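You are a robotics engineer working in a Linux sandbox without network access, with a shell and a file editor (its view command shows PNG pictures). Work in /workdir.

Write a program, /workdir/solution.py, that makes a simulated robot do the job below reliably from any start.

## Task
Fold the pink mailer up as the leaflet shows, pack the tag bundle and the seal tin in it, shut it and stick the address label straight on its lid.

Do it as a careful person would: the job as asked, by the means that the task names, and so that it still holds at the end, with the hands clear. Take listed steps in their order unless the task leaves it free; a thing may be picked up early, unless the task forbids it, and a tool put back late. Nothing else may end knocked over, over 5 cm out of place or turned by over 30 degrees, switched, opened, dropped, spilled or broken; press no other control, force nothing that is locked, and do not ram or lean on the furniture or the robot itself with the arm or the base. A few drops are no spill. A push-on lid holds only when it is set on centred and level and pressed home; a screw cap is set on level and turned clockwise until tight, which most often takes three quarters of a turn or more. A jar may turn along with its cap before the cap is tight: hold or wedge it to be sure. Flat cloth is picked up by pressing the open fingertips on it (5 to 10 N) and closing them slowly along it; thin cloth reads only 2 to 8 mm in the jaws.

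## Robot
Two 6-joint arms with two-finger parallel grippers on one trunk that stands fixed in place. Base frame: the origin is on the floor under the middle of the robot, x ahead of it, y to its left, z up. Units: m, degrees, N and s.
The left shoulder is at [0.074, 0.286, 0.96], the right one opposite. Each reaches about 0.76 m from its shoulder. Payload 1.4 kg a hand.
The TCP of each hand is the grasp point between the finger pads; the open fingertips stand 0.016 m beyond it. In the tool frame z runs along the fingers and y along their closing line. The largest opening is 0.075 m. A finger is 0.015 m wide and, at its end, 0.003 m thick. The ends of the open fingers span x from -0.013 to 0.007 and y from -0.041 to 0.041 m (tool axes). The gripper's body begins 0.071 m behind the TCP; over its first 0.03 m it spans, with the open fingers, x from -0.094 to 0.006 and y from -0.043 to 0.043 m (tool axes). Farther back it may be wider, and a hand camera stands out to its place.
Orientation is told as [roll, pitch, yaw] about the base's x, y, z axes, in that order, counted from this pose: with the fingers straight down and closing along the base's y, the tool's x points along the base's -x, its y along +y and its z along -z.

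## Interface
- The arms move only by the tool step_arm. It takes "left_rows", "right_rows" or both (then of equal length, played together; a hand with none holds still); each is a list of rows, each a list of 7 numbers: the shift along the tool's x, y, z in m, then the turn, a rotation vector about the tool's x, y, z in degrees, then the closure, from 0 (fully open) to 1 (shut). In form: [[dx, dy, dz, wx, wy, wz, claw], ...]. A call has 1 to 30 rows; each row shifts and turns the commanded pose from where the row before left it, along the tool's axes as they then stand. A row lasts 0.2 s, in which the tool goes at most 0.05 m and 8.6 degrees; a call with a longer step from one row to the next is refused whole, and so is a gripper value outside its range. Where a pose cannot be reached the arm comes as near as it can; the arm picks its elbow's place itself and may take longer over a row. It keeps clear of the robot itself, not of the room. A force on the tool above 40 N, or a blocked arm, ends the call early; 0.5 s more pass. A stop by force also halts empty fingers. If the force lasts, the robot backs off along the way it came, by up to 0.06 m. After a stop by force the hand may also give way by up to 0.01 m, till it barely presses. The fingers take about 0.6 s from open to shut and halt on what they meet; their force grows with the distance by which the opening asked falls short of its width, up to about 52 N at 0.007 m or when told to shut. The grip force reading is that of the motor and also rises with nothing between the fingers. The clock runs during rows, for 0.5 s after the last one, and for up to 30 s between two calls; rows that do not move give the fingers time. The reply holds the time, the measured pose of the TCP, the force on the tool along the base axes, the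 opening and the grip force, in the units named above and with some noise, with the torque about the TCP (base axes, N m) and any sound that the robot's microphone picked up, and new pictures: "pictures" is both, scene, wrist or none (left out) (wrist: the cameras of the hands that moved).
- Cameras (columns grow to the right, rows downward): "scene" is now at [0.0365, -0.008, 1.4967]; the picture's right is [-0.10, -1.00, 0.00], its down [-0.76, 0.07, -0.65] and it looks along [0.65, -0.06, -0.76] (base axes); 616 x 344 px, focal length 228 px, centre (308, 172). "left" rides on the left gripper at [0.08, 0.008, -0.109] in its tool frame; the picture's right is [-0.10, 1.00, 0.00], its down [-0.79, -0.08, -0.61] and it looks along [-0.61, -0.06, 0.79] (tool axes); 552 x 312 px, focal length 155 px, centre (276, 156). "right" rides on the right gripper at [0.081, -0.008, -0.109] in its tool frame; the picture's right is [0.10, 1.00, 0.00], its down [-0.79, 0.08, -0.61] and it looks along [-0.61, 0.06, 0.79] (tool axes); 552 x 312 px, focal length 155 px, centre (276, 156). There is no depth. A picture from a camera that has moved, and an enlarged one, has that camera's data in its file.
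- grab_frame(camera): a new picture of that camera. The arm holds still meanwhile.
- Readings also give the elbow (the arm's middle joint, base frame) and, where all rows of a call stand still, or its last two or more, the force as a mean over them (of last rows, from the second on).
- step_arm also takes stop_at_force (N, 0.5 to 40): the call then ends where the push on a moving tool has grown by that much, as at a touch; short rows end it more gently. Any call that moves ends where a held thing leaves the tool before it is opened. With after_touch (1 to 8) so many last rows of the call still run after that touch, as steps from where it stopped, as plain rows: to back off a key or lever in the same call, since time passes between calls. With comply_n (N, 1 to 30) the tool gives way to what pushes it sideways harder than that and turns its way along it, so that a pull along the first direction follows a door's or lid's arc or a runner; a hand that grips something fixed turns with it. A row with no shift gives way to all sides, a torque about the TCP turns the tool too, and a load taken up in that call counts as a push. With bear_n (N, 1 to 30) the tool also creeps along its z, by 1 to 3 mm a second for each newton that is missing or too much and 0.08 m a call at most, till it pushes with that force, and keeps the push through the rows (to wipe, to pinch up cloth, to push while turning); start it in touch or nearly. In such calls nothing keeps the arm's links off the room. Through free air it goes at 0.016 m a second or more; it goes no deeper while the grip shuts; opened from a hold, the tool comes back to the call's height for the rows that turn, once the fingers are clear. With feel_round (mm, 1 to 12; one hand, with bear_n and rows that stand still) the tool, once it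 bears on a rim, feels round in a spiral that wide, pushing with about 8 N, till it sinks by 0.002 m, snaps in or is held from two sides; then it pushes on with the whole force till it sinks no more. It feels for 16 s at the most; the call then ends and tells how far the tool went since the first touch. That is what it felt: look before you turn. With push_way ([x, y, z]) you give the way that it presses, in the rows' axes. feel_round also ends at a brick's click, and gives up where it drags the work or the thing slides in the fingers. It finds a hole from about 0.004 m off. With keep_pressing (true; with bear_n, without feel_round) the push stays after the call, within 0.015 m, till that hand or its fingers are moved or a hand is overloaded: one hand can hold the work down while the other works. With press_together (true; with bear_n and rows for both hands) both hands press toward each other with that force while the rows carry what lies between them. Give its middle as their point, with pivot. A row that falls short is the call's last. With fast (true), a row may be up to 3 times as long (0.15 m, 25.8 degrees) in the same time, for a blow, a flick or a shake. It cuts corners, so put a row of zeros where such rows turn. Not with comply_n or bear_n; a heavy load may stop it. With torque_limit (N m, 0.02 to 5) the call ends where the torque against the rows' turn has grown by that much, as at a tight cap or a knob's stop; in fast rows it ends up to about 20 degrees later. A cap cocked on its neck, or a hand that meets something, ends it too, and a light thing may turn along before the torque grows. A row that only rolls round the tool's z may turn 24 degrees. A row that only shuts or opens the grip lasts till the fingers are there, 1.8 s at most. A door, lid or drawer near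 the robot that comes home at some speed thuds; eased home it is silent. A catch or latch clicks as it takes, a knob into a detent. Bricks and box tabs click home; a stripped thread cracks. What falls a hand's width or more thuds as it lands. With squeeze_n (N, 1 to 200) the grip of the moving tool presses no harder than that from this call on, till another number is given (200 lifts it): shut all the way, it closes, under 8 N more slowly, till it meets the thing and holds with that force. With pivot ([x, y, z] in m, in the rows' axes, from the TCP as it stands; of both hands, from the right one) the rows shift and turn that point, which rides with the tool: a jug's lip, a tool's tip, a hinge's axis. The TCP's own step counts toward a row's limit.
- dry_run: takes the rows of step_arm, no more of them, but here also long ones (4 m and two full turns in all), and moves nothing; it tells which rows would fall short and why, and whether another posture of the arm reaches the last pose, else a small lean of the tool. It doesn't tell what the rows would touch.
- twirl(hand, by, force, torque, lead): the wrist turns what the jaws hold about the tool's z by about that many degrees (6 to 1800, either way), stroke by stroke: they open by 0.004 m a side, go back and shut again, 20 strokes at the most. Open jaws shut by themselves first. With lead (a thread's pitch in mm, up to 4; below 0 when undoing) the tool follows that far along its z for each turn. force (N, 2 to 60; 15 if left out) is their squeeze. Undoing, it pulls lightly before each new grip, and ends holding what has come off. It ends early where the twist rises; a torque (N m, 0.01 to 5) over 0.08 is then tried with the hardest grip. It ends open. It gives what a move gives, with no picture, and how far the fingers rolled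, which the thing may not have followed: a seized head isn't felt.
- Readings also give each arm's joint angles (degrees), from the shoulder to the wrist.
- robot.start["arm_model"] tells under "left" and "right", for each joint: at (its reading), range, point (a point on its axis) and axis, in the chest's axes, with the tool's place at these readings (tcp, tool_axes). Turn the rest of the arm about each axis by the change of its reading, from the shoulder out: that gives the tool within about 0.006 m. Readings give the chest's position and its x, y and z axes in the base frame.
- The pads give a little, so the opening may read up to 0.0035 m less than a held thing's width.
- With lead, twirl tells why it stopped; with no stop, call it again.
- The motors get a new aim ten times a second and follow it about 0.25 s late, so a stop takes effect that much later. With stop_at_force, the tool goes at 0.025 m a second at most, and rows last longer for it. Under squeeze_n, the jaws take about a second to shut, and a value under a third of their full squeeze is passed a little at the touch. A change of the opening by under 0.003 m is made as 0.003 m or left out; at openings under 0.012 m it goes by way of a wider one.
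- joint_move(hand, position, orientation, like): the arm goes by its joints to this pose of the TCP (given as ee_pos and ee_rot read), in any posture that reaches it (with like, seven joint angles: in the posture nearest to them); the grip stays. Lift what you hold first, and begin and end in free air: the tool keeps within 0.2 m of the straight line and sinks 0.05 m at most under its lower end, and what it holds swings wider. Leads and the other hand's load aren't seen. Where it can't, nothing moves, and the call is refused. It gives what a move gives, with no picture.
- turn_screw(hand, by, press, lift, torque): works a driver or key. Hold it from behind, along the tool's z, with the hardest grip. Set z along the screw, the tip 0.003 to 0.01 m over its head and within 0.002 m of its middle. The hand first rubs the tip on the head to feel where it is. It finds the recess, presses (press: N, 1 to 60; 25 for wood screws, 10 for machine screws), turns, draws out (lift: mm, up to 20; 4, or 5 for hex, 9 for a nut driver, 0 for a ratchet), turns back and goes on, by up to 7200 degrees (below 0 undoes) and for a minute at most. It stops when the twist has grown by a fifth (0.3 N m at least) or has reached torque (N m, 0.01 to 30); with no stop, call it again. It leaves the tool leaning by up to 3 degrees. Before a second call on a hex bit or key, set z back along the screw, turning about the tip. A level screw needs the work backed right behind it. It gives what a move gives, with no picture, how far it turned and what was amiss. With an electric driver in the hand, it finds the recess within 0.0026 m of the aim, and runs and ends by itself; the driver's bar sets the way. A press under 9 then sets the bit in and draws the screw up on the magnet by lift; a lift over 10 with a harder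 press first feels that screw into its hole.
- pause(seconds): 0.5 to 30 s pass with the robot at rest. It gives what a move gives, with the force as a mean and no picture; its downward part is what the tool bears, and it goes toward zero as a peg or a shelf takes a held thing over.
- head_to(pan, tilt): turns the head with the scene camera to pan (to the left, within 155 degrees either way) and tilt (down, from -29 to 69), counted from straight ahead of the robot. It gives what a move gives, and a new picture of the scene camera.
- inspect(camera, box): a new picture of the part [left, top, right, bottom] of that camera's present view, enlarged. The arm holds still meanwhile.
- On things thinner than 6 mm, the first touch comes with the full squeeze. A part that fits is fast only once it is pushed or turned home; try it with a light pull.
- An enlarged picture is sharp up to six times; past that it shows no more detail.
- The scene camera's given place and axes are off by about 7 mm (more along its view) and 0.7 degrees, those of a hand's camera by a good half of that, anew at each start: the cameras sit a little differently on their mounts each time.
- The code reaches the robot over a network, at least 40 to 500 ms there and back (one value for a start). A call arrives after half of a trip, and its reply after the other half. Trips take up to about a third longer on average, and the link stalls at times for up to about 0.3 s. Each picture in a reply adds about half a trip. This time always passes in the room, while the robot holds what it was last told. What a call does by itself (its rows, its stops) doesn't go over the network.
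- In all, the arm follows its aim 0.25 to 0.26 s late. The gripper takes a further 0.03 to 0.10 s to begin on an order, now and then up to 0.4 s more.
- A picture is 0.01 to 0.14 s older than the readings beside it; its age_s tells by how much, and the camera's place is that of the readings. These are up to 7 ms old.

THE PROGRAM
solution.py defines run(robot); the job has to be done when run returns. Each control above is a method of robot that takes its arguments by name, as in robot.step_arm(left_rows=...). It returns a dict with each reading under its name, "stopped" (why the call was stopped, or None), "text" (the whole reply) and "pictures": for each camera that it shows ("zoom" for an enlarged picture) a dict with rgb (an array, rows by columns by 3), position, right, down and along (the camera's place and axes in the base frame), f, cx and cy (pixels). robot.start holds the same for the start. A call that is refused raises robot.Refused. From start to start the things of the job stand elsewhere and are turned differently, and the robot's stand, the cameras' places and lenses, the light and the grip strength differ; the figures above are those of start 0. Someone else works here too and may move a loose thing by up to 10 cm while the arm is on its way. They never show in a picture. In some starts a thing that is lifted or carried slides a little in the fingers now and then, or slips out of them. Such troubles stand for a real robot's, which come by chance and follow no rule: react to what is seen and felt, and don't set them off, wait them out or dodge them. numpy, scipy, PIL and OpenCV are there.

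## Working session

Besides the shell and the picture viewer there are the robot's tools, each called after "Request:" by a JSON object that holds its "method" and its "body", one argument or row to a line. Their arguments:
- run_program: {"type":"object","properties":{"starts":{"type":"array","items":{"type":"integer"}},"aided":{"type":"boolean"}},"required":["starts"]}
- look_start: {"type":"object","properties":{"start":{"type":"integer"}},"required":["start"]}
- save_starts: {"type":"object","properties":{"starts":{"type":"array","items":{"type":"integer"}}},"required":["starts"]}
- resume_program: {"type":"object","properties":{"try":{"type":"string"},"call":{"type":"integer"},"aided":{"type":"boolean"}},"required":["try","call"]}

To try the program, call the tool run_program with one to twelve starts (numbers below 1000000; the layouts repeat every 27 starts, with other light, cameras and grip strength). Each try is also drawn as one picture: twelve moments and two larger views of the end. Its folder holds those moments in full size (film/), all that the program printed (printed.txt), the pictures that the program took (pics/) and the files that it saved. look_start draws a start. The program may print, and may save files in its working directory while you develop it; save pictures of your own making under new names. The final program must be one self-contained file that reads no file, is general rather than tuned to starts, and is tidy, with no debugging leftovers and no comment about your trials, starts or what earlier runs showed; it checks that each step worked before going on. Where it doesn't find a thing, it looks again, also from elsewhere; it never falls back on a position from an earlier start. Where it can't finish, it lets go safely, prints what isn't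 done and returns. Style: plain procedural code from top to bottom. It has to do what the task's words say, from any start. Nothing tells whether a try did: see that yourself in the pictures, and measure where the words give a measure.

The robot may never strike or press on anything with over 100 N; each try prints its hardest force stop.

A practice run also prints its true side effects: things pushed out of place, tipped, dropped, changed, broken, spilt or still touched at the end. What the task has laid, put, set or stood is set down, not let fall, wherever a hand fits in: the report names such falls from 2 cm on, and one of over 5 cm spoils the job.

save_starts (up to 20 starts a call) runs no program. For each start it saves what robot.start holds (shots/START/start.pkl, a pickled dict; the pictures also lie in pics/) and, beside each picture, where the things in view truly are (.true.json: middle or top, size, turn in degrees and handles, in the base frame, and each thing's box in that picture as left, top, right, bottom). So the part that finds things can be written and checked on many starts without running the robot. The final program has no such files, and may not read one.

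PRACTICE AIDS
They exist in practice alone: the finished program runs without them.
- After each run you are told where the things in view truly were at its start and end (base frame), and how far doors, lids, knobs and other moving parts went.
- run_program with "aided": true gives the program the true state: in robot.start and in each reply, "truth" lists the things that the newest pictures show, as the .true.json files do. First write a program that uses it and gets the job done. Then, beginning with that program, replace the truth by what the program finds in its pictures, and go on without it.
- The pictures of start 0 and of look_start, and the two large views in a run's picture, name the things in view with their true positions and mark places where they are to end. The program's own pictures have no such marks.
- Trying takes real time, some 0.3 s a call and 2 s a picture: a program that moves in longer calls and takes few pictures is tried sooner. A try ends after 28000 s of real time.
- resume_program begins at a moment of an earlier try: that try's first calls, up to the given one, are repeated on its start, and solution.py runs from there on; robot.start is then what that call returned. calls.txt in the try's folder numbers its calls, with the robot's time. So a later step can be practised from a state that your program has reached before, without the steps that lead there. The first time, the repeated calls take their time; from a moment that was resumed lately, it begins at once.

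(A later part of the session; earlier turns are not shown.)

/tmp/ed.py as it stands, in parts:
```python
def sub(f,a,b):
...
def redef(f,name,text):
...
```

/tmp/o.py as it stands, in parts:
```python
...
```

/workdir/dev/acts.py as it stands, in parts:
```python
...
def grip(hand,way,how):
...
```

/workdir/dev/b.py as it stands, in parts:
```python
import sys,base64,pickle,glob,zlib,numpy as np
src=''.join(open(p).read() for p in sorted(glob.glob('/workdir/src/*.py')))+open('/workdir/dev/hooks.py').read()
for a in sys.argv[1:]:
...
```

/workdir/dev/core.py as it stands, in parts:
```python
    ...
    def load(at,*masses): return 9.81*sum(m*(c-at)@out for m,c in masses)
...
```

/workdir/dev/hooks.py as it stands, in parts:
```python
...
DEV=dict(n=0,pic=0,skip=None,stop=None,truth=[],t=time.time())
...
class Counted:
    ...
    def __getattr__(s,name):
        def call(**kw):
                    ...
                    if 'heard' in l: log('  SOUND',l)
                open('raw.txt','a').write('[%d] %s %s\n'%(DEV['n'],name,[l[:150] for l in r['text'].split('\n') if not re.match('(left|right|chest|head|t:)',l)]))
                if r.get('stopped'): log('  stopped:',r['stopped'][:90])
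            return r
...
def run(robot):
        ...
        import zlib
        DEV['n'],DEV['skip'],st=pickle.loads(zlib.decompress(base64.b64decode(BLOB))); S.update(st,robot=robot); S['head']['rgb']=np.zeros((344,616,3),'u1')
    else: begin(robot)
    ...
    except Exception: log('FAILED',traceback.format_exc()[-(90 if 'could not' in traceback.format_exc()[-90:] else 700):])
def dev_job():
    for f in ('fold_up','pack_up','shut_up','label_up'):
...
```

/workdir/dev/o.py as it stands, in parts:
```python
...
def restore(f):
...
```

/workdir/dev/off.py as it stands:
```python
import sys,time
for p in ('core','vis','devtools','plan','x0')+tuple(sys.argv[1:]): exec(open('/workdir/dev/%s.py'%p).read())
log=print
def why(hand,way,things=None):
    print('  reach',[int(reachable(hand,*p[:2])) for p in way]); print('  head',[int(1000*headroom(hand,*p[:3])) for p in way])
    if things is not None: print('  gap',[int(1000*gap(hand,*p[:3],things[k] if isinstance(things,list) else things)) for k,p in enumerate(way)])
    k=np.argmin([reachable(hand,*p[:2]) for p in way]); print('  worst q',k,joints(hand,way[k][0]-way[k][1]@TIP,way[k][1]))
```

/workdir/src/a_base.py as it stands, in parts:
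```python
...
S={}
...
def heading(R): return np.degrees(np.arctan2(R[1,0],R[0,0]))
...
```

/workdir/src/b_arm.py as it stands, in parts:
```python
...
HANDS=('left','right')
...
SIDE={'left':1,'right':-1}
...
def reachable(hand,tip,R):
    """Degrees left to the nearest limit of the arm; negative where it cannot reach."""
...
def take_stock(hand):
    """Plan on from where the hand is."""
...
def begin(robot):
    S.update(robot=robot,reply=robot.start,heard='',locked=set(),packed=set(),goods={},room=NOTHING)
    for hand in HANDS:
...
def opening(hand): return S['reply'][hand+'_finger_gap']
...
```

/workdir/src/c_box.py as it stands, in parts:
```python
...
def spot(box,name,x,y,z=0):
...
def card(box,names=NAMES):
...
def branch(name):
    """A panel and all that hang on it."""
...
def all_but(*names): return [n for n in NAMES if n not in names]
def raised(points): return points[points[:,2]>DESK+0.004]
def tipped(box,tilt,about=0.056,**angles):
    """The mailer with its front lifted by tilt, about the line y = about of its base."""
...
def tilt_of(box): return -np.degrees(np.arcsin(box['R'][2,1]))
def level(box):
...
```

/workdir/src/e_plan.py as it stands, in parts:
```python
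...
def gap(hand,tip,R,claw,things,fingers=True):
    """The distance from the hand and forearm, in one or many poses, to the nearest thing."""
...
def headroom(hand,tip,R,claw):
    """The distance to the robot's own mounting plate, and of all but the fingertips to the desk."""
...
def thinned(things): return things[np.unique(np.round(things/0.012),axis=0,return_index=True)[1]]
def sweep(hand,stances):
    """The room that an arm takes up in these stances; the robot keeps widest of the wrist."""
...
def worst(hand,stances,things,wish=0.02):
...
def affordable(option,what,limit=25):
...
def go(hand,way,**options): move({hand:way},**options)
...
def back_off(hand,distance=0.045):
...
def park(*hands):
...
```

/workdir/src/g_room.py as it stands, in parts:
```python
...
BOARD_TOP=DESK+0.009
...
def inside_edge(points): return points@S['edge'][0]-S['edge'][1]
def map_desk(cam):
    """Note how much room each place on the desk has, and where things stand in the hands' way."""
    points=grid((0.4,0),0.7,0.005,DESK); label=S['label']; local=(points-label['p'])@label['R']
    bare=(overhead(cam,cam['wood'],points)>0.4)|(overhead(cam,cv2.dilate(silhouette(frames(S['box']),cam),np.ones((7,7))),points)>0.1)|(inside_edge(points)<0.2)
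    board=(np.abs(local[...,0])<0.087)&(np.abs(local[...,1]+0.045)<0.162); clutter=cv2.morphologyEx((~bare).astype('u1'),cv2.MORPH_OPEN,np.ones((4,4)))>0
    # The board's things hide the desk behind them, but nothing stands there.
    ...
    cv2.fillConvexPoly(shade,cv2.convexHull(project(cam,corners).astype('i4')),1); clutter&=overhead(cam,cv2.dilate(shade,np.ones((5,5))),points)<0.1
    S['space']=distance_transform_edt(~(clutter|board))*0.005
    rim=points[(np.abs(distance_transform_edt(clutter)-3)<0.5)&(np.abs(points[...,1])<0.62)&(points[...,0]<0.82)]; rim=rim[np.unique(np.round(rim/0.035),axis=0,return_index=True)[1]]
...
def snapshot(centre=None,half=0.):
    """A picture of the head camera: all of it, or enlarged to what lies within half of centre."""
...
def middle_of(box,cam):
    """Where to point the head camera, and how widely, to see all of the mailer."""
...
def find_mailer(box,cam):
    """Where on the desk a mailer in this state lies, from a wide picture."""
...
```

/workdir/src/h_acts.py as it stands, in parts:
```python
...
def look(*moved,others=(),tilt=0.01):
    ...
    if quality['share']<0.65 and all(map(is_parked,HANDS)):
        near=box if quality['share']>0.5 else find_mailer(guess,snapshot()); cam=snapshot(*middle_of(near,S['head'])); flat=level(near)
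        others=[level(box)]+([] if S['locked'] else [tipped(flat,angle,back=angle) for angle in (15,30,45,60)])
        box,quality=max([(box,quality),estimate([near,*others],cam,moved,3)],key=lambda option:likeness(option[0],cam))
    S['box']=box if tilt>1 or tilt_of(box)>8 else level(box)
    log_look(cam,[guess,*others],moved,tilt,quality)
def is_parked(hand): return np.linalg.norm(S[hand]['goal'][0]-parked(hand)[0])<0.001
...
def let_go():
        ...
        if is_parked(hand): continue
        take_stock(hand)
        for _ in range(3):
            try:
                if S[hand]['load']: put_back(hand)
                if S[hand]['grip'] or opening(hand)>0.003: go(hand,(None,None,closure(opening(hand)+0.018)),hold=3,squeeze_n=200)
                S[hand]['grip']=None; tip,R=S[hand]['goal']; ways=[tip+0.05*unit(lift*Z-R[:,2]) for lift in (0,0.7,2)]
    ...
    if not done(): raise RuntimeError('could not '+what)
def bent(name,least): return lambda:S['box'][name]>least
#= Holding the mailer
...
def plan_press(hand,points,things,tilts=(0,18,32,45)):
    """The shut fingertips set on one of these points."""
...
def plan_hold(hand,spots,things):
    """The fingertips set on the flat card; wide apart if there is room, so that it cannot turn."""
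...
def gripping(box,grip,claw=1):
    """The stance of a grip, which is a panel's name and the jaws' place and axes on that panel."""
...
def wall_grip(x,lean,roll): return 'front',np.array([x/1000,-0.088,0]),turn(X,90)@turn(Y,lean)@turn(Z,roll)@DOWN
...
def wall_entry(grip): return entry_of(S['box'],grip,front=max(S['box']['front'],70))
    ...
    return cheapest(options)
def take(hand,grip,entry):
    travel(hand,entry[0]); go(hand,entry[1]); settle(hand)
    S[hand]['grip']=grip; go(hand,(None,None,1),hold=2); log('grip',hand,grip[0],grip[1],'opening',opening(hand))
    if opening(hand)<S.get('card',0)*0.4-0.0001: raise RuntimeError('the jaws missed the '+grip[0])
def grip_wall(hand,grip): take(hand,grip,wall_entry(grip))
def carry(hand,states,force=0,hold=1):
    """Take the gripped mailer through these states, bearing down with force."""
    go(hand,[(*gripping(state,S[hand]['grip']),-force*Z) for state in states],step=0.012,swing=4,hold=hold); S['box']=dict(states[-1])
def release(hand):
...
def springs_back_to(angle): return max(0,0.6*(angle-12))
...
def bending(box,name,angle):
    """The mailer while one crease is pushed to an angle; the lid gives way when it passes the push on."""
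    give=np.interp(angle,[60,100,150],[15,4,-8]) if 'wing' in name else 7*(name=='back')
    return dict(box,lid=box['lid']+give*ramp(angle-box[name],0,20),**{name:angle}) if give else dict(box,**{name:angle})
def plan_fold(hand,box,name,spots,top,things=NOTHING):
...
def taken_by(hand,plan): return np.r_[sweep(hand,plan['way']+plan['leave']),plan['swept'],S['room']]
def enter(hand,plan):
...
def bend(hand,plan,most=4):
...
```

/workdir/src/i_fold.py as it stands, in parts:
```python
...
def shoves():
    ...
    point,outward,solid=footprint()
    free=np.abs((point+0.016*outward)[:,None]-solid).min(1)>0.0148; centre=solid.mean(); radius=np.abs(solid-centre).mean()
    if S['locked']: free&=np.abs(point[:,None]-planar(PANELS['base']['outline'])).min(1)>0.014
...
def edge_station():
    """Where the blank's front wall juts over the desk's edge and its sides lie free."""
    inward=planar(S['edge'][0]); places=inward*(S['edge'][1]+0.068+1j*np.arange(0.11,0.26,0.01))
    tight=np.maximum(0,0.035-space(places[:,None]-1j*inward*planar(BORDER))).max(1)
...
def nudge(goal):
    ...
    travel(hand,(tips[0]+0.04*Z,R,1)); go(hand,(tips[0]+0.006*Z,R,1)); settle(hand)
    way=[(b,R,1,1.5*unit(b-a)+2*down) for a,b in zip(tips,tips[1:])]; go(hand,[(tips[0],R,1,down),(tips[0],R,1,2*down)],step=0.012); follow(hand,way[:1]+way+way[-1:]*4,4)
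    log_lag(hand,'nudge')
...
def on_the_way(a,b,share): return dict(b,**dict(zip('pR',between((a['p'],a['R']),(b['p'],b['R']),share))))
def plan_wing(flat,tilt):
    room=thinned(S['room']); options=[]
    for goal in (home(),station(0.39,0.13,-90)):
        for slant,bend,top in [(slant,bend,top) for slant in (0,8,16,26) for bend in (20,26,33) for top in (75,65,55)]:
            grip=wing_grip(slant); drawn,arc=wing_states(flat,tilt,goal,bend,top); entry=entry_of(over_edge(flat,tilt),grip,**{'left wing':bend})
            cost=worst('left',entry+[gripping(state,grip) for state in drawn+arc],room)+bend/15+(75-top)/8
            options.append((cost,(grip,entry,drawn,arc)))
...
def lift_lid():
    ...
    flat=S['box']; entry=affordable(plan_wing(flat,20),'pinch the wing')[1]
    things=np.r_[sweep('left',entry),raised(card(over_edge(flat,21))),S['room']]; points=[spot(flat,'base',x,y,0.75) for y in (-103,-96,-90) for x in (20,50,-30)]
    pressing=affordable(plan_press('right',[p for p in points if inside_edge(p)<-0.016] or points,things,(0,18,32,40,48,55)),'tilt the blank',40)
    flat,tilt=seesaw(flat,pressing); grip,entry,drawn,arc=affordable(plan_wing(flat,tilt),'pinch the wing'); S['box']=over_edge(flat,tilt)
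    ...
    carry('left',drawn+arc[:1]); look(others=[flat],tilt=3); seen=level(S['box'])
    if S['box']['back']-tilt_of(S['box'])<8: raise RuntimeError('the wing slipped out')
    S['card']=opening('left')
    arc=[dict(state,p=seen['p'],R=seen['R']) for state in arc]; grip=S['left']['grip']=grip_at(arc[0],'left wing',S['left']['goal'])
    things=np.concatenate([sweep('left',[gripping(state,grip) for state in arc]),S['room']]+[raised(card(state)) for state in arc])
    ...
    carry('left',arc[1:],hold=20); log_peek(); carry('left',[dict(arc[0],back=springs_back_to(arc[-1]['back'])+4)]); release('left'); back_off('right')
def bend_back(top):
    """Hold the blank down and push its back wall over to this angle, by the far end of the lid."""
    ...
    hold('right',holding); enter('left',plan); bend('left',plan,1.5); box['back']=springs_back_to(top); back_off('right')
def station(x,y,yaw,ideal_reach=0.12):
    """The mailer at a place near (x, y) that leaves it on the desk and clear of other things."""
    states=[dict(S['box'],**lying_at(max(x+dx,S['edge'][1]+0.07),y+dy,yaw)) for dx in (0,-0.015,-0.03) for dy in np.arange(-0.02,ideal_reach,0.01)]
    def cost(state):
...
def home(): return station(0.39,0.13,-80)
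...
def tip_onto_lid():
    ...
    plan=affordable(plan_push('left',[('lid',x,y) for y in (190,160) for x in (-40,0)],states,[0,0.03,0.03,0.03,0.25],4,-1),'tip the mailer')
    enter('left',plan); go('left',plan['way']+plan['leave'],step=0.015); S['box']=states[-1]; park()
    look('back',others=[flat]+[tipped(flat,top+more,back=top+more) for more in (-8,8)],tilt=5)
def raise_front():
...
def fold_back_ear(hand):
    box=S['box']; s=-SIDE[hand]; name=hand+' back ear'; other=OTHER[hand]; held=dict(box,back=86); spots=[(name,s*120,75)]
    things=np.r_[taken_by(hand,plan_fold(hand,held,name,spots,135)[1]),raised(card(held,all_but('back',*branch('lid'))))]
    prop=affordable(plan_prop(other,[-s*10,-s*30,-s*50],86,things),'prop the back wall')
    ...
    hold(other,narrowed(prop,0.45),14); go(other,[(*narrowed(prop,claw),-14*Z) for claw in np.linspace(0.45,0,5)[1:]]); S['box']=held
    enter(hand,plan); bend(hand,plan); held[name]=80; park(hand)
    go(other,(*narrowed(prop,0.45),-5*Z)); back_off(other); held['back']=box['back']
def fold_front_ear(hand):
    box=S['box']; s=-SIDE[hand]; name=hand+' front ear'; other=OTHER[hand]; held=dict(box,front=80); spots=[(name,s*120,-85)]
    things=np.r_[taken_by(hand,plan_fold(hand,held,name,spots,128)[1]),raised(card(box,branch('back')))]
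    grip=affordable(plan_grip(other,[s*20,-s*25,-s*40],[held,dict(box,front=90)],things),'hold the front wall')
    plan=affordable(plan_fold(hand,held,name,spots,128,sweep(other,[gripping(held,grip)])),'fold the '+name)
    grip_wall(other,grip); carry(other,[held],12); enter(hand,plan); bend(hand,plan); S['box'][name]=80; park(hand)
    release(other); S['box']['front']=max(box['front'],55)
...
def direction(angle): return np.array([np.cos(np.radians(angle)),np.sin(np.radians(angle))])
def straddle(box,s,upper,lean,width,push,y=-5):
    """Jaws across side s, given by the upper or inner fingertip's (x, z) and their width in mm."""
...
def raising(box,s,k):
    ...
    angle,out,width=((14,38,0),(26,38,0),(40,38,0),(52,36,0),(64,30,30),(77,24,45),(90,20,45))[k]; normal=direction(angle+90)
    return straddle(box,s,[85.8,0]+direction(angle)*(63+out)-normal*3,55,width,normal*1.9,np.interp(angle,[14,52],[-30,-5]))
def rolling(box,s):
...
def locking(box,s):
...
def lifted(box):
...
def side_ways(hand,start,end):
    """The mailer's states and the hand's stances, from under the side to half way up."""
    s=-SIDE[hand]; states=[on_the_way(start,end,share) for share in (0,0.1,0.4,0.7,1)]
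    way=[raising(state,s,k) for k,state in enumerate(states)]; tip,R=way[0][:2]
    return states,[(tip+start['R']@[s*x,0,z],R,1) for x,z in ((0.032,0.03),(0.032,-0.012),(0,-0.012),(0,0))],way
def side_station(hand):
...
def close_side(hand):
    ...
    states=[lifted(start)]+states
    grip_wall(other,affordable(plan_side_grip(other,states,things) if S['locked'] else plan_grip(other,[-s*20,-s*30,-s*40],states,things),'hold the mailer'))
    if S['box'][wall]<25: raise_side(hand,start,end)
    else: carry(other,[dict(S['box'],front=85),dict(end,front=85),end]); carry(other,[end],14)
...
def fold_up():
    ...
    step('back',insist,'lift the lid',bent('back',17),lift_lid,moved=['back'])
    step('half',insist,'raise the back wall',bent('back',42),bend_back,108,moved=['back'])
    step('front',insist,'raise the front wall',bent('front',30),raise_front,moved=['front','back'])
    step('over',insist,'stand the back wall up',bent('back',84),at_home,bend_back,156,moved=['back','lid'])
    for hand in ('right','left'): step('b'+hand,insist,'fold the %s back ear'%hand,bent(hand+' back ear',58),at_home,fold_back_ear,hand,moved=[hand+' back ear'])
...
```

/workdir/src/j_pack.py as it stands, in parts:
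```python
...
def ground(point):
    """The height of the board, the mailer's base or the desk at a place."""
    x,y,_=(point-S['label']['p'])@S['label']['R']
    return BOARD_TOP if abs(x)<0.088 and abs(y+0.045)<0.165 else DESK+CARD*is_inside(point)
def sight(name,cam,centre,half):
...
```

```bash
cd /workdir; cat > /tmp/t.py <<'E'
exec(open('/workdir/dev/o.py').read())
restore('runs/089_start2/mark_sleft.pkl'); log=lambda *a:None
end=dict(station(0.385,0.15,-90),front=90)
for hand in HANDS:
  s=-SIDE[hand]; way=[raising(end,s,k) for k in (4,5,6)]+rolling(end,s)+locking(end,s)
  for back,lid,wing in ((85,13,11),(83,0,11),(88,0,15),(88,0,0),(88,-8,15)):
    b=dict(end,back=back,lid=lid,**{hand+' wing':wing}); print(hand,back,lid,wing,[int(1000*gap(hand,*w[:3],card(b,branch('lid')))) for w in way])
  print('   reach',[int(reachable(hand,*w[:2])) for w in way]); print('   head',[int(1000*headroom(hand,*w[:3])) for w in way])
w=way[8]; print(w[1].T@end['R'])
restore('runs/089_start4/mark_sright.pkl'); hand='right'; s=1; room=thinned(S['room']); print(S['edge'],S['label']['p'],heading(S['label']['R']))
for y,yaw in [(y,yaw) for y in (0.15,0.2) for yaw in (-90,-82,-98,-106)]:
    end=dict(station(0.385,y,yaw),front=90); way=[raising(end,s,k) for k in (3,5,6)]+rolling(end,s)+locking(end,s); print(y,yaw,end['p'],'%.1f'%worst(hand,way,room),[int(reachable(hand,*w[:2])) for w in way])
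    _,entry,way=side_ways(hand,end,end); print('      %.1f'%worst(hand,entry+way,room),[int(reachable(hand,*w[:2])) for w in entry+way],[int(1000*gap(hand,*w[:3],room)) for w in entry+way])
E
python3 /tmp/t.py
```

```text
left 85 13 11 [32, 22, 11, 7, 3, 0, 2, 2, -6, -5, -10, -9, -9, -6, -4, -4, -8]
left 83 0 11 [46, 40, 34, 30, 26, 21, 15, 18, 8, 9, 12, 10, 10, 9, 9, 9, 8]
left 88 0 15 [36, 26, 19, 15, 11, 7, 7, 6, 0, 0, 5, 2, 0, 0, -1, -2, 0]
left 88 0 0 [43, 37, 30, 26, 22, 19, 14, 14, 7, 8, 7, 7, 8, 8, 7, 7, 7]
left 88 -8 15 [44, 37, 30, 26, 22, 19, 15, 15, 5, 5, 9, 7, 7, 5, 6, 6, 4]
   reach [29, 29, 29, 30, 30, 30, 30, 32, 36, 37, 41, 41, 40, 38, 37, 37, 39]
   head [62, 61, 60, 58, 52, 43, 32, 26, 45, 60, 62, 62, 61, 61, 58, 58, 62]
right 85 13 11 [32, 22, 11, 7, 3, 0, 2, 2, -6, -5, -3, -1, -1, -5, -4, -4, -4]
right 83 0 11 [46, 40, 34, 30, 26, 21, 15, 18, 8, 9, 12, 10, 10, 9, 9, 9, 8]
right 88 0 15 [36, 26, 19, 15, 11, 7, 7, 6, 0, 0, 5, 2, 0, 0, -1, -2, 0]
right 88 0 0 [43, 37, 30, 26, 22, 19, 14, 14, 7, 8, 7, 7, 7, 7, 7, 7, 7]
right 88 -8 15 [44, 37, 30, 26, 22, 19, 15, 15, 5, 5, 9, 7, 7, 5, 6, 6, 4]
   reach [38, 40, 42, 44, 45, 46, 45, 47, 59, 67, 37, 41, 44, 54, 62, 62, 50]
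   head [62, 61, 60, 58, 52, 43, 32, 26, 45, 60, 62, 62, 61, 61, 58, 58, 62]
[[-0.215 -0.927 -0.307]
 [-0.819  0.     0.574]
 [-0.532  0.375 -0.76 ]]
(array([1.   , 0.007, 0.   ]), np.float64(0.3435928740029332)) [ 0.549 -0.133  0.834] 80.0
0.15 -90 [0.414 0.21  0.751] 35.1 [51, 55, 55, 54, 54, 54, 54, 55, 62, 39, -10, -6, -2, 14, 27, 29, 8]
      4.3 [37, 38, 38, 41, 41, 43, 47, 51, 52] [7, 7, 9, 9, 9, 6, 7, 16, 16]
0.15 -82 [0.414 0.21  0.751] 30.1 [52, 55, 56, 58, 58, 59, 59, 60, 64, 34, -8, -5, -1, 13, 24, 25, 7]
      33.6 [46, 46, 49, 49, 49, 50, 51, 52, 53] [-7, -15, -16, -12, -12, -9, 2, 18, 13]
0.15 -98 [0.414 0.21  0.751] 45.5 [42, 48, 48, 48, 47, 47, 47, 48, 53, 42, -13, -9, -4, 14, 29, 30, 7]
      0.0 [26, 25, 28, 31, 31, 34, 38, 42, 44] [37, 31, 32, 30, 30, 26, 29, 24, 25]
0.15 -106 [0.414 0.15  0.751] 0.0 [27, 32, 36, 39, 41, 41, 39, 41, 49, 51, 20, 24, 28, 46, 51, 51, 40]
      60.1 [11, 9, 14, 18, 18, 19, 23, 27, 29] [65, 64, 61, 63, 63, 59, 50, 45, 44]
0.2 -90 [0.414 0.21  0.751] 35.1 [51, 55, 55, 54, 54, 54, 54, 55, 62, 39, -10, -6, -2, 14, 27, 29, 8]
      4.3 [37, 38, 38, 41, 41, 43, 47, 51, 52] [7, 7, 9, 9, 9, 6, 7, 16, 16]
0.2 -82 [0.414 0.21  0.751] 30.1 [52, 55, 56, 58, 58, 59, 59, 60, 64, 34, -8, -5, -1, 13, 24, 25, 7]
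      33.6 [46, 46, 49, 49, 49, 50, 51, 52, 53] [-7, -15, -16, -12, -12, -9, 2, 18, 13]
0.2 -98 [0.414 0.21  0.751] 45.5 [42, 48, 48, 48, 47, 47, 47, 48, 53, 42, -13, -9, -4, 14, 29, 30, 7]
      0.0 [26, 25, 28, 31, 31, 34, 38, 42, 44] [37, 31, 32, 30, 30, 26, 29, 24, 25]
0.2 -106 [0.414 0.2   0.751] 37.8 [35, 41, 42, 41, 41, 41, 41, 42, 45, 47, -11, -6, -2, 18, 33, 35, 10]
      59.8 [18, 15, 20, 23, 23, 27, 30, 35, 37] [74, 71, 69, 69, 69, 63, 58, 51, 50]
```

```bash
cd /workdir; sed -i 's/def straddle(box,s,upper,lean,width,push,y=-5)/def straddle(box,s,upper,lean,width,push,y=-14)/; s/np.interp(angle,\[14,52\],\[-30,-5\])/np.interp(angle,[14,52],[-30,-14])/' src/i_fold.py; cat > /tmp/t.py <<'E'
exec(open('/workdir/dev/o.py').read())
log=lambda *a:None
for st in (2,4,8):
  restore('runs/089_start%d/mark_sleft.pkl'%st); S['box'].update(lid=0)
  hand='left'; other='right'; s=-1; start,end=side_station(hand); states=side_ways(hand,start,end)[0]; work=[raising(end,s,4)]+rolling(end,s)+locking(end,s)
  things=thinned(np.r_[sweep(hand,work),S['room']]); states=[lifted(start)]+states; near=np.r_[raised(card(S['box'],all_but('front'))),S['room']]
  print(st,end['p'],heading(end['R']))
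  for x in (30,45,58):
    out=[]
    for lean in (25,35,45,55):
      for roll in (0,180):
        g=wall_grip(x,lean,roll); w=[gripping(b,g) for b in states]
        out.append('%d/%d: %.0f+%.0f r%d h%d g%d'%(lean,roll,3*worst(other,wall_entry(g),near,0.018),worst(other,w,things,0.022),min(reachable(other,*q[:2]) for q in w),1000*min(headroom(other,*q) for q in w),1000*min(gap(other,*q,things) for q in w)))
    print('  ',x,' | '.join(o for o in out if 'r-' not in o))
E
python3 /tmp/t.py
```

```text
2 [0.385 0.15  0.751] -90.0
   30 25/180: 0+88 r47 h92 g-43 | 35/180: 0+41 r63 h67 g-22 | 45/180: 2+14 r59 h41 g-3 | 55/180: 72+7 r52 h14 g3
   45 25/180: 0+54 r49 h92 g-28 | 35/180: 4+18 r65 h67 g-7 | 45/180: 18+5 r58 h41 g6 | 55/180: 97+2 r51 h14 g15
   58 25/180: 9+49 r50 h92 g-26 | 35/180: 22+6 r65 h67 g5 | 45/180: 45+1 r58 h41 g15 | 55/180: 105+2 r50 h14 g26
4 [0.414 0.21  0.751] -90.0
   30 25/180: 0+72 r4 h92 g-35 | 35/180: 0+27 r31 h67 g-13 | 45/180: 7+14 r55 h41 g-3 | 55/180: 81+3 r54 h14 g9
   45 25/180: 0+51 r12 h92 g-27 | 35/180: 10+11 r39 h67 g-1 | 45/180: 31+5 r60 h41 g6 | 55/180: 108+2 r53 h14 g22
   58 25/180: 17+41 r20 h92 g-22 | 35/180: 38+3 r45 h67 g9 | 45/180: 58+1 r59 h41 g15 | 55/180: 108+2 r53 h14 g32
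8 [0.385 0.2   0.751] -90.0
   30 25/180: 0+72 r22 h92 g-36 | 35/180: 0+29 r48 h67 g-15 | 45/180: 9+14 r62 h41 g-3 | 55/180: 93+4 r56 h14 g8
   45 25/180: 1+54 r30 h92 g-29 | 35/180: 13+11 r56 h67 g0 | 45/180: 37+5 r61 h41 g6 | 55/180: 109+2 r55 h14 g20
   58 25/180: 21+45 r37 h92 g-24 | 35/180: 42+2 r61 h67 g11 | 45/180: 52+1 r60 h41 g15 | 55/180: 109+2 r54 h14 g31
```

```bash
cd /workdir; python3 - <<'E'
import pickle,glob
v=[]
for f in sorted(glob.glob('runs/08[89]_start*/mark_*.pkl')):
    n,tag,st=pickle.load(open(f,'rb'))
    if tag!='ready': v+=[st['reply'][h+'_finger_gap'] for h in ('left','right')]
import collections; print(sorted(collections.Counter(v).items()))
E
grep -h 'opening' runs/08[89]_start*/log.txt | grep -v 'load' | awk '{print $NF}' | sort | uniq -c | tr '\n' ' '; echo; grep 'look' runs/088_start9/log.txt | tail -16 | cut -c1-140; cat src/d_see.py | sed -n '60,118p'
```

```text
[(0.0, 253), (0.075, 1)]
      2 0.0       5 0.001      16 0.0011      12 0.0012       8 0.0013      21 0.0014       6 0.0015       8 0.0016      16 0.0017       1 0.0059 
[469]   look (388 166 -89 t0) 0.70 T(391 171 751 -89 t0)  LG 9
[488]   look (389 167 -89 t0) 0.73 T(391 172 751 -88 t0)  LG 93
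[506]   look (389 167 -88 t0) 0.77 T(391 172 751 -88 t0)  RG ?/91 LG 93
[517]   look (391 131 177 t0) 0.70 T(393 136 751 177 t0)  RG 89 LG ?/98
[538] poor look 0.56 T(392 131 751 177 t0)  lid 55/60 tuck 38/30 RG 89/96 LG 93/98
[539]   look (390 126 177 t0) 0.67 T(392 131 751 177 t0)  lid 55 tuck 38 RG 89/96 LG 93/98
[555] poor look 0.59 T(392 130 751 177 t0)  lid 52/56 tuck 86/81 RG 89/94 LG 93/98
[556]   look (390 125 177 t0) 0.75 T(392 130 751 177 t0)  lid 52 tuck 86 RG 89 LG 93/99
[586] poor look 0.64 T(392 134 751 179 t0)  lid 91 tuck 89/96 RG 89 LG ?/99
[587]   look (390 129 179 t0) 0.64 T(392 134 751 179 t0)  lid 91 tuck 89/96 RG 89 LG ?/99
[611] poor look 0.63 T(392 134 751 179 t0)  lid ?/94 tuck ?/96 RG ?/78 LG ?/99
[611]   look (390 129 179 t0) 0.63 T(392 134 751 179 t0)  lid ?/94 tuck ?/96 RG ?/78 LG ?/99
[629] poor look 0.63 T(393 134 751 179 t0)  lid 91 tuck 88/96 RG 89/78 LG ?/99
[630]   look (390 128 179 t0) 0.63 T(393 134 751 179 t0)  lid 91 tuck 88/96 RG 89/78 LG ?/99
[644] poor look 0.63 T(393 134 751 179 t0)  lid 91 tuck 89/96 RG 89/78 LG ?/99
[645]   look (390 128 179 t0) 0.63 T(393 134 751 179 t0)  lid 91 tuck 89/96 RG 89/78 LG ?/99
def matches(box,cam,reach,inner):
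    """For each visible border point, the nearest edge of the picture across it."""
    i,uv,normal,_=visible_borders(box,cam); mask=silhouette(frames(box),cam).astype('f4'); steps=np.arange(-reach-4,reach+4.1,0.5)
    outline=(sample(mask,uv+2.5*normal)<0.1)&(sample(mask,uv+5*normal)<0.1)&(sample(mask,uv-2.5*normal)>0.9)
    path=uv[:,None]+steps[:,None]*normal[:,None]; magenta,pink,wood=(sample(cam[k],path) for k in ('magenta','pink','wood'))
    drop=(magenta[:,6:-10]-magenta[:,10:-6])/0.15*pink[:,2:-14]*(1-pink[:,14:-2])*(0.5*inner+wood[:,14:-2])
    strength=np.where(outline[:,None],drop,0.6*inner*edge_strength(cam['edges'],path[:,8:-8],normal[:,None]))
    steps=steps[8:-8]; peak=np.argmax(strength*(1-0.4*(steps/reach)**2),1); weight=np.maximum(strength,0)**2*(np.abs(steps-steps[peak,None])<1.6)
    offset=weight@steps/(weight.sum(1)+1e-9); good=strength.max(1)>0.25
    return dict(i=i[good],uv=(uv+offset[:,None]*normal)[good],normal=normal[good],weight=np.where(outline,1,0.4)[good],tried=int((outline|inner).sum()))
def fit(make,x,spread,reaches,inner=False):
    """Refine the numbers x, from which make() builds a mailer and a camera, on the edges."""
    x=np.array(x,float); spread=np.array(spread,float); first=x.copy(); identity=np.eye(len(x))
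    def errors(x,found):
        box,cam=make(x)
        return np.sum((project(cam,border_points(box,cam)[2][found['i']])-found['uv'])*found['normal'],1)
    for reach in reaches:
        found=matches(*make(x),reach,inner); error=errors(x,found); change=np.zeros(len(x))
        slopes=np.array([(errors(x+0.01*step,found)-error)/0.01 for step in np.diag(spread)]).T
        for scale in np.maximum(reach/np.array([2,4,8]),[1.2,1,0.8]):
            weight=found['weight']/(1+((error+slopes@change)/scale)**2)**2/max(scale,1.5)**2; certainty=slopes.T@(slopes*weight[:,None])+identity
            change=-np.linalg.solve(certainty,slopes.T@(weight*error)+(x-first)/spread)
        x=x+change*spread
    agreeing=int(np.sum(np.abs(error+slopes@change)<1.5))
    return x,dict(agreeing=agreeing,share=agreeing/max(found['tried'],1),doubt=np.sqrt(np.diag(np.linalg.inv(certainty)))*spread)
def slid(box,x,y,yaw): return dict(box,p=box['p']+[x,y,0],R=turn(Z,yaw)@box['R'])
def best_places(box,cam,reach,yaws):
    """For each turn of the mailer, the shift within reach at which its silhouette fits best."""
    worth=cv2.resize(cam['worth'],None,fx=0.25,fy=0.25,interpolation=cv2.INTER_AREA); middle=box['p']+0.03*Z
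    per_metre=(project(cam,middle+0.01*np.array([X,Y]))-project(cam,middle))/0.01/4; pad=int(reach*np.abs(per_metre).max())+1
    padded=np.pad(worth,pad); shifts=np.dstack(np.meshgrid(*[np.arange(-pad,pad+1)]*2))@np.linalg.inv(per_metre); far=np.linalg.norm(shifts,axis=2)>reach; found=[]
    for yaw in yaws:
        mask=silhouette(frames(slid(box,0,0,yaw)),cam,4).astype('f4'); score=cv2.matchTemplate(padded,mask,cv2.TM_CCORR)-1e6*far
        found.append((score.max(),slid(box,*shifts.reshape(-1,2)[score.argmax()],yaw)))
    return [state for _,state in sorted(found,key=lambda f:-f[0])]
def scanned(box,cam,name,angles,merit,onward=None):
    """The best angle for one crease; the onward crease may bend back to make up for it."""
    states=[dict(box,**{name:angle}) for angle in [box[name],*angles]]
    if onward: states+=[dict(box,**{name:box[name]+step,onward:box[onward]-share*step}) for step in (-30,-24,-18,-12,-6,6,12,18) for share in (0.7,1,1.3)]
    return max(states,key=merit)
def refined(box,cam,spreads,reaches):
    def make(x): return dict(tipped(slid(box,*x[:3]),x[3]),**dict(zip(CREASES,x[4:]))),cam
    x,quality=fit(make,[0,0,0,0]+[box[n] for n in CREASES],spreads,reaches,True)
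    return make(x)[0],quality
def estimate(guesses,cam,moved,tilt=0.01):
    """The state of the mailer in a picture. The creases that were moved may have any angle."""
    guess=guesses[0]; free=sorted((n for n in CREASES if n not in S['locked'] and (n in moved or guess[n] or not n.endswith(('rim','lining')))),key=lambda n:n not in moved)
    spreads=[0.02,0.02,5,tilt]+[6 if n in moved else 3 if n in free else 0.01 for n in CREASES]; onward={'back':'lid','lid':'tuck'}; results=[]
    def merit(box): return likeness(box,cam)-sum((0.1 if n in moved else 0.3 if guess[n] else 0.6)*abs(box[n]-guess[n])+max(0,-box[n]-3) for n in free)
    def improved(box,names,step):
        for name in names:
            angles=np.arange(-12,126,step) if name in moved else box[name]+step*np.array([-4,-3,-2,-1,1,2,3,4])
            box=scanned(box,cam,name,angles,merit,onward.get(name) if box[name]>10 else None)
        box=max([box]+best_places(box,cam,0.02,(-6,-3,0,3,6))[:2],key=merit)
        return refined(box,cam,spreads,(8,5,3))
    rough=[improved(box,[n for n in free if n in moved or guess[n]>12],6) for box in guesses+best_places(guess,cam,0.04,range(-18,19,3))[:1]]
    box,quality=max(rough,key=lambda option:merit(option[0]))
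    for step in (6,3): box,quality=improved(box,free,step)
    return dict(box,**{n:0 for n in free if abs(box[n])<7}),quality
```

```bash
cd /workdir; cat > /tmp/e.py <<'E'
exec(open('/workdir/dev/ed.py').read())
sub('h_acts.py',"""        take_stock(hand)
        for _ in range(3):
            try:
""","""        for _ in range(3):
            try:
                go(hand,(None,None,None))
""")
sub('h_acts.py',"""        near=box if quality['share']>0.5 else find_mailer(guess,snapshot()); cam=snapshot(*middle_of(near,S['head'])); flat=level(near)
        others=[level(box)]+([] if S['locked'] else [tipped(flat,angle,back=angle) for angle in (15,30,45,60)])
""","""        near=box if quality['share']>0.5 else find_mailer(guess,snapshot()); cam=snapshot(*middle_of(near,S['head']))
        others+=[level(box)]+([] if S['locked'] else [tipped(level(guess),angle,back=angle) for angle in (15,30,45,60)])
""")
sub('h_acts.py',"    S['box']=box if tilt>1 or tilt_of(box)>8 else level(box)\n","    S['box']=box if tilt>1 or tilt_of(box)>8 else level(box); S['seen']=quality['share']>0.5\n")
sub('h_acts.py',"def bent(name,least): return lambda:S['box'][name]>least","def bent(name,least): return lambda:S['seen'] and S['box'][name]>least")
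sub('h_acts.py',"if opening(hand)<S.get('card',0)*0.4-0.0001: raise RuntimeError('the jaws missed the '+grip[0])","check_grip(hand)")
sub('h_acts.py',"def take(hand,grip,entry):","""def check_grip(hand):
    if opening(hand)<0.0004: raise RuntimeError('the %s jaws are empty'%hand)
def take(hand,grip,entry):""")
sub('h_acts.py',"step=0.012,swing=4,hold=hold); S['box']=dict(states[-1])","step=0.012,swing=4,hold=hold); S['box']=dict(states[-1]); check_grip(hand)")
sub('i_fold.py',"""    if S['box']['back']-tilt_of(S['box'])<8: raise RuntimeError('the wing slipped out')
    S['card']=opening('left')
""","")
sub('i_fold.py',"S['edge'][1]+0.068+","S['edge'][1]+0.06+")
sub('i_fold.py',"points=[spot(flat,'base',x,y,0.75) for y in (-103,-96,-90) for x in (20,50,-30)]","inside=1000*inside_edge(flat['p'])\n    points=[spot(flat,'base',x,max(-103,-inside-lever),0.75) for lever in (36,30,24) for x in (20,50,-30)]")
sub('i_fold.py',"plan_press('right',[p for p in points if inside_edge(p)<-0.016] or points,","plan_press('right',points,")
sub('i_fold.py',"for goal in (home(),station(0.39,0.13,-90)):","for goal in [station(0.39,0.13,yaw) for yaw in (-80,-90,-68)]:")
sub('i_fold.py',"+bend/15+(75-top)/8","+bend/15+(75-top)/5")
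redef('i_fold.py','bend_back','''def bend_back(spots,top):
    """Hold the blank down and push its back wall over to this angle, by the lid."""
    box=S['box']; box.update({'left wing':0,'back':box['back']+min(0,box['lid'])*0.7,'lid':max(0,box['lid'])}); low=dict(box,back=max(18,box['back']-6))
    top+=np.clip(springs_back_to(top)+3-box['back'],0,7)*(box['back']>72); things=np.r_[taken_by('left',plan_fold('left',low,'back',spots,top)[1]),raised(card(box))]
    holding=affordable(plan_hold('right',[(60,-25),(110,-15),(130,0),(150,0),(170,0)],things),'hold the mailer')
    plan=affordable(plan_fold('left',low,'back',spots,top,sweep('right',[holding])),'bend the back wall over',40)
    hold('right',holding); enter('left',plan); bend('left',plan,1.5); box['back']=springs_back_to(top); back_off('right')
''')
sub('h_acts.py',"else 7*(name=='back')","else 6*(name=='back')")
sub('i_fold.py',"bend_back,108,","bend_back,[('tuck',-55,235),('lid',-68,212)],108,")
sub('i_fold.py',"at_home,bend_back,156,","at_home,bend_back,[('lid',-66,172)],153,")
sub('i_fold.py',"    enter('left',plan); go('left',plan['way']+plan['leave'],step=0.015); S['box']=states[-1]; park()","    enter('left',plan); S['maybe']=[flat]; S['box']=states[-1]\n    go('left',plan['way'][:-1],step=0.015); go('left',plan['way'][-1:],step=0.004); go('left',plan['leave'],step=0.015); park()")
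sub('i_fold.py',"others=[flat]+[tipped(flat,top+more","others=[tipped(flat,top+more")
sub('i_fold.py',"go(hand,[(tips[0],R,1,down),(tips[0],R,1,2*down)],step=0.012)","go(hand,[(tips[0],R,1,down*k/2) for k in range(5)],step=0.003)")
sub('i_fold.py',"; centre=solid.mean(); radius=np.abs(solid-centre).mean()","""
    # What lies under the board is pinned there, and drags far more than all the rest.
    box=S['box']; pinned=on_board(card(box)[:,:3],0.008)&(not S['locked']); weight=np.ones(len(solid))+(pinned*8*len(solid)/pinned.sum() if pinned.any() else 0)
    centre=np.average(solid,weights=weight); radius=np.average(np.abs(solid-centre),weights=weight)""")
sub('g_room.py',"def map_desk(cam):","""def on_board(points,margin=0.):
    local=(points-S['label']['p'])@S['label']['R']
    return (np.abs(local[...,0])<0.087-margin)&(np.abs(local[...,1]+0.045)<0.162-margin)
def map_desk(cam):""")
sub('g_room.py',"; local=(points-label['p'])@label['R']\n","\n")
sub('g_room.py',"board=(np.abs(local[...,0])<0.087)&(np.abs(local[...,1]+0.045)<0.162); ","")
sub('g_room.py',"~(clutter|board)","~(clutter|on_board(points))")
sub('j_pack.py',"""    x,y,_=(point-S['label']['p'])@S['label']['R']
    return BOARD_TOP if abs(x)<0.088 and abs(y+0.045)<0.165 else""","    return BOARD_TOP if on_board(point) else")
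import re
p='/workdir/src/i_fold.py'; s=open(p).read(); s=s.replace('name,spots,135','name,spots,148').replace('name,spots,128','name,spots,142').replace("held[name]=80","held[name]=86").replace("S['box'][name]=80","S['box'][name]=86"); open(p,'w').write(s)
sub('i_fold.py',"states=[on_the_way(start,end,share) for share in (0,0.1,0.4,0.7,1)]\n    way=","states=[dict(on_the_way(start,end,share),front=88 if S['locked'] else 78) for share in (0,0.1,0.4,0.7,1)]\n    way=")
sub('i_fold.py',"def station(x,y,yaw,ideal_reach=0.12):","def station(x,y,yaw,**angles):")
sub('i_fold.py',"y+dy,yaw)) for dx in (0,-0.015,-0.03) for dy in np.arange(-0.02,ideal_reach,0.01)]","y+dy,yaw),**angles) for dx in (0,-0.015,-0.03) for dy in np.arange(-0.02,0.12,0.01)]")
sub('i_fold.py',"end=dict(station(0.385,y,yaw),front=90);","end=dict(station(0.385,y,yaw,**{hand+' wall':50}),front=90,**{hand+' wall':S['box'][hand+' wall']});")
sub('i_fold.py',"states,things),'hold the mailer'))\n    if S['box'][wall]<25","states,things),'hold the mailer',40))\n    if S['box'][wall]<25")
sub('i_fold.py',"states=[lifted(start)]+states","states=[lifted(start)]+states+[end]")
sub('b_arm.py',"heard='',","heard='',seen=True,")
E
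python3 /tmp/e.py; python3 - <<'E'
p='/workdir/dev/hooks.py'; s=open(p).read()
s=s.replace("""open('raw.txt','a').write('[%d] %s %s\\n'%(DEV['n'],name,""","""open('raw.txt','a').write('[%d] F %s %s %s\\n'%(DEV['n'],[int(np.linalg.norm(r[h+'_ft_force'])) for h in HANDS if h+'_ft_force' in r],name,""")
s=s.replace("def dev_job():","    if DEV.get('away',1): robot.head_to(pan=150,tilt=-25)\ndef dev_job():")
s=s.replace("S.update(st,robot=robot);","S.update(st,robot=robot); S.setdefault('seen',True);")
open(p,'w').write(s)
E
cat > /tmp/t.py <<'E'
exec(open('/workdir/dev/o.py').read())
def log(*a): print(*a,end='; ')
class Stop(Exception): pass
def hold(*a,**k): raise Stop
grip_wall=travel=hold
def attempt(f,*a):
    try: f(*a)
    except Stop: print()
    except RuntimeError as e: print('!!',e)
for st in (2,4,7,10):
    print('START',st)
    for tag,f,a in (('half',bend_back,([('tuck',-55,235),('lid',-68,212)],108)),('over',bend_back,([('lid',-66,172)],153)),('bright',fold_back_ear,('right',)),('bleft',fold_back_ear,('left',)),('fright',fold_front_ear,('right',)),('fleft',fold_front_ear,('left',)),('sleft',close_side,('left',)),('sright',close_side,('right',))):
        fn='runs/089_start%d/mark_%s.pkl'%(st,tag)
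        if os.path.exists(fn):
            restore(fn); S['box']['lid']=min(0,S['box']['lid']); attempt(f,*a)
restore('runs/089_start11/mark_back.pkl'); attempt(nudge,edge_station())
E
time python3 /tmp/t.py | sed 's/the //g; s/ cost//g'
```

```text
START 2
hold mailer 2.4; bend back wall over 2.2; 
hold mailer 4.3; bend back wall over 3.4; 
prop back wall 12.1; fold right back ear 0.5; 
prop back wall 6.3; fold left back ear 0.5; 
hold front wall 6.2; fold right front ear 0.2; 
hold front wall 1.2; fold left front ear 0.1; 
close left side 0.0; hold mailer 17.3; 
START 4
hold mailer 3.9; bend back wall over 3.7; 
hold mailer 6.8; bend back wall over 8.5; 
prop back wall 14.2; fold right back ear 0.7; 
prop back wall 11.6; fold left back ear 0.5; 
hold front wall 1.1; fold right front ear 0.2; 
hold front wall 3.9; fold left front ear 0.2; 
close left side 0.0; hold mailer 20.8; 
close right side 0.5; hold mailer 13.8; 
START 7
hold mailer 3.2; bend back wall over 2.5; 
hold mailer 3.1; bend back wall over 3.8; 
prop back wall 13.7; fold right back ear 0.5; 
prop back wall 12.1; fold left back ear 0.5; 
hold front wall 8.8; fold right front ear 0.2; 
hold front wall 2.3; fold left front ear 0.1; 
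close left side 0.2; hold mailer 20.0; 
START 10
hold mailer 2.2; bend back wall over 21.5; 
hold mailer 3.1; bend back wall over 14.8; 
prop back wall 13.1; fold right back ear 0.5; 
prop back wall 12.7; fold left back ear 0.5; 
hold front wall 4.5; fold right front ear 0.2; 
hold front wall 2.0; fold left front ear 0.2; 
close left side 0.0; hold mailer 19.6; 
push mailer 4.7; nudge left now 12.5 (-123+104j) to (438+12j) -83.0; 
real	1m0.051s
user	0m50.170s
sys	0m9.813s
```

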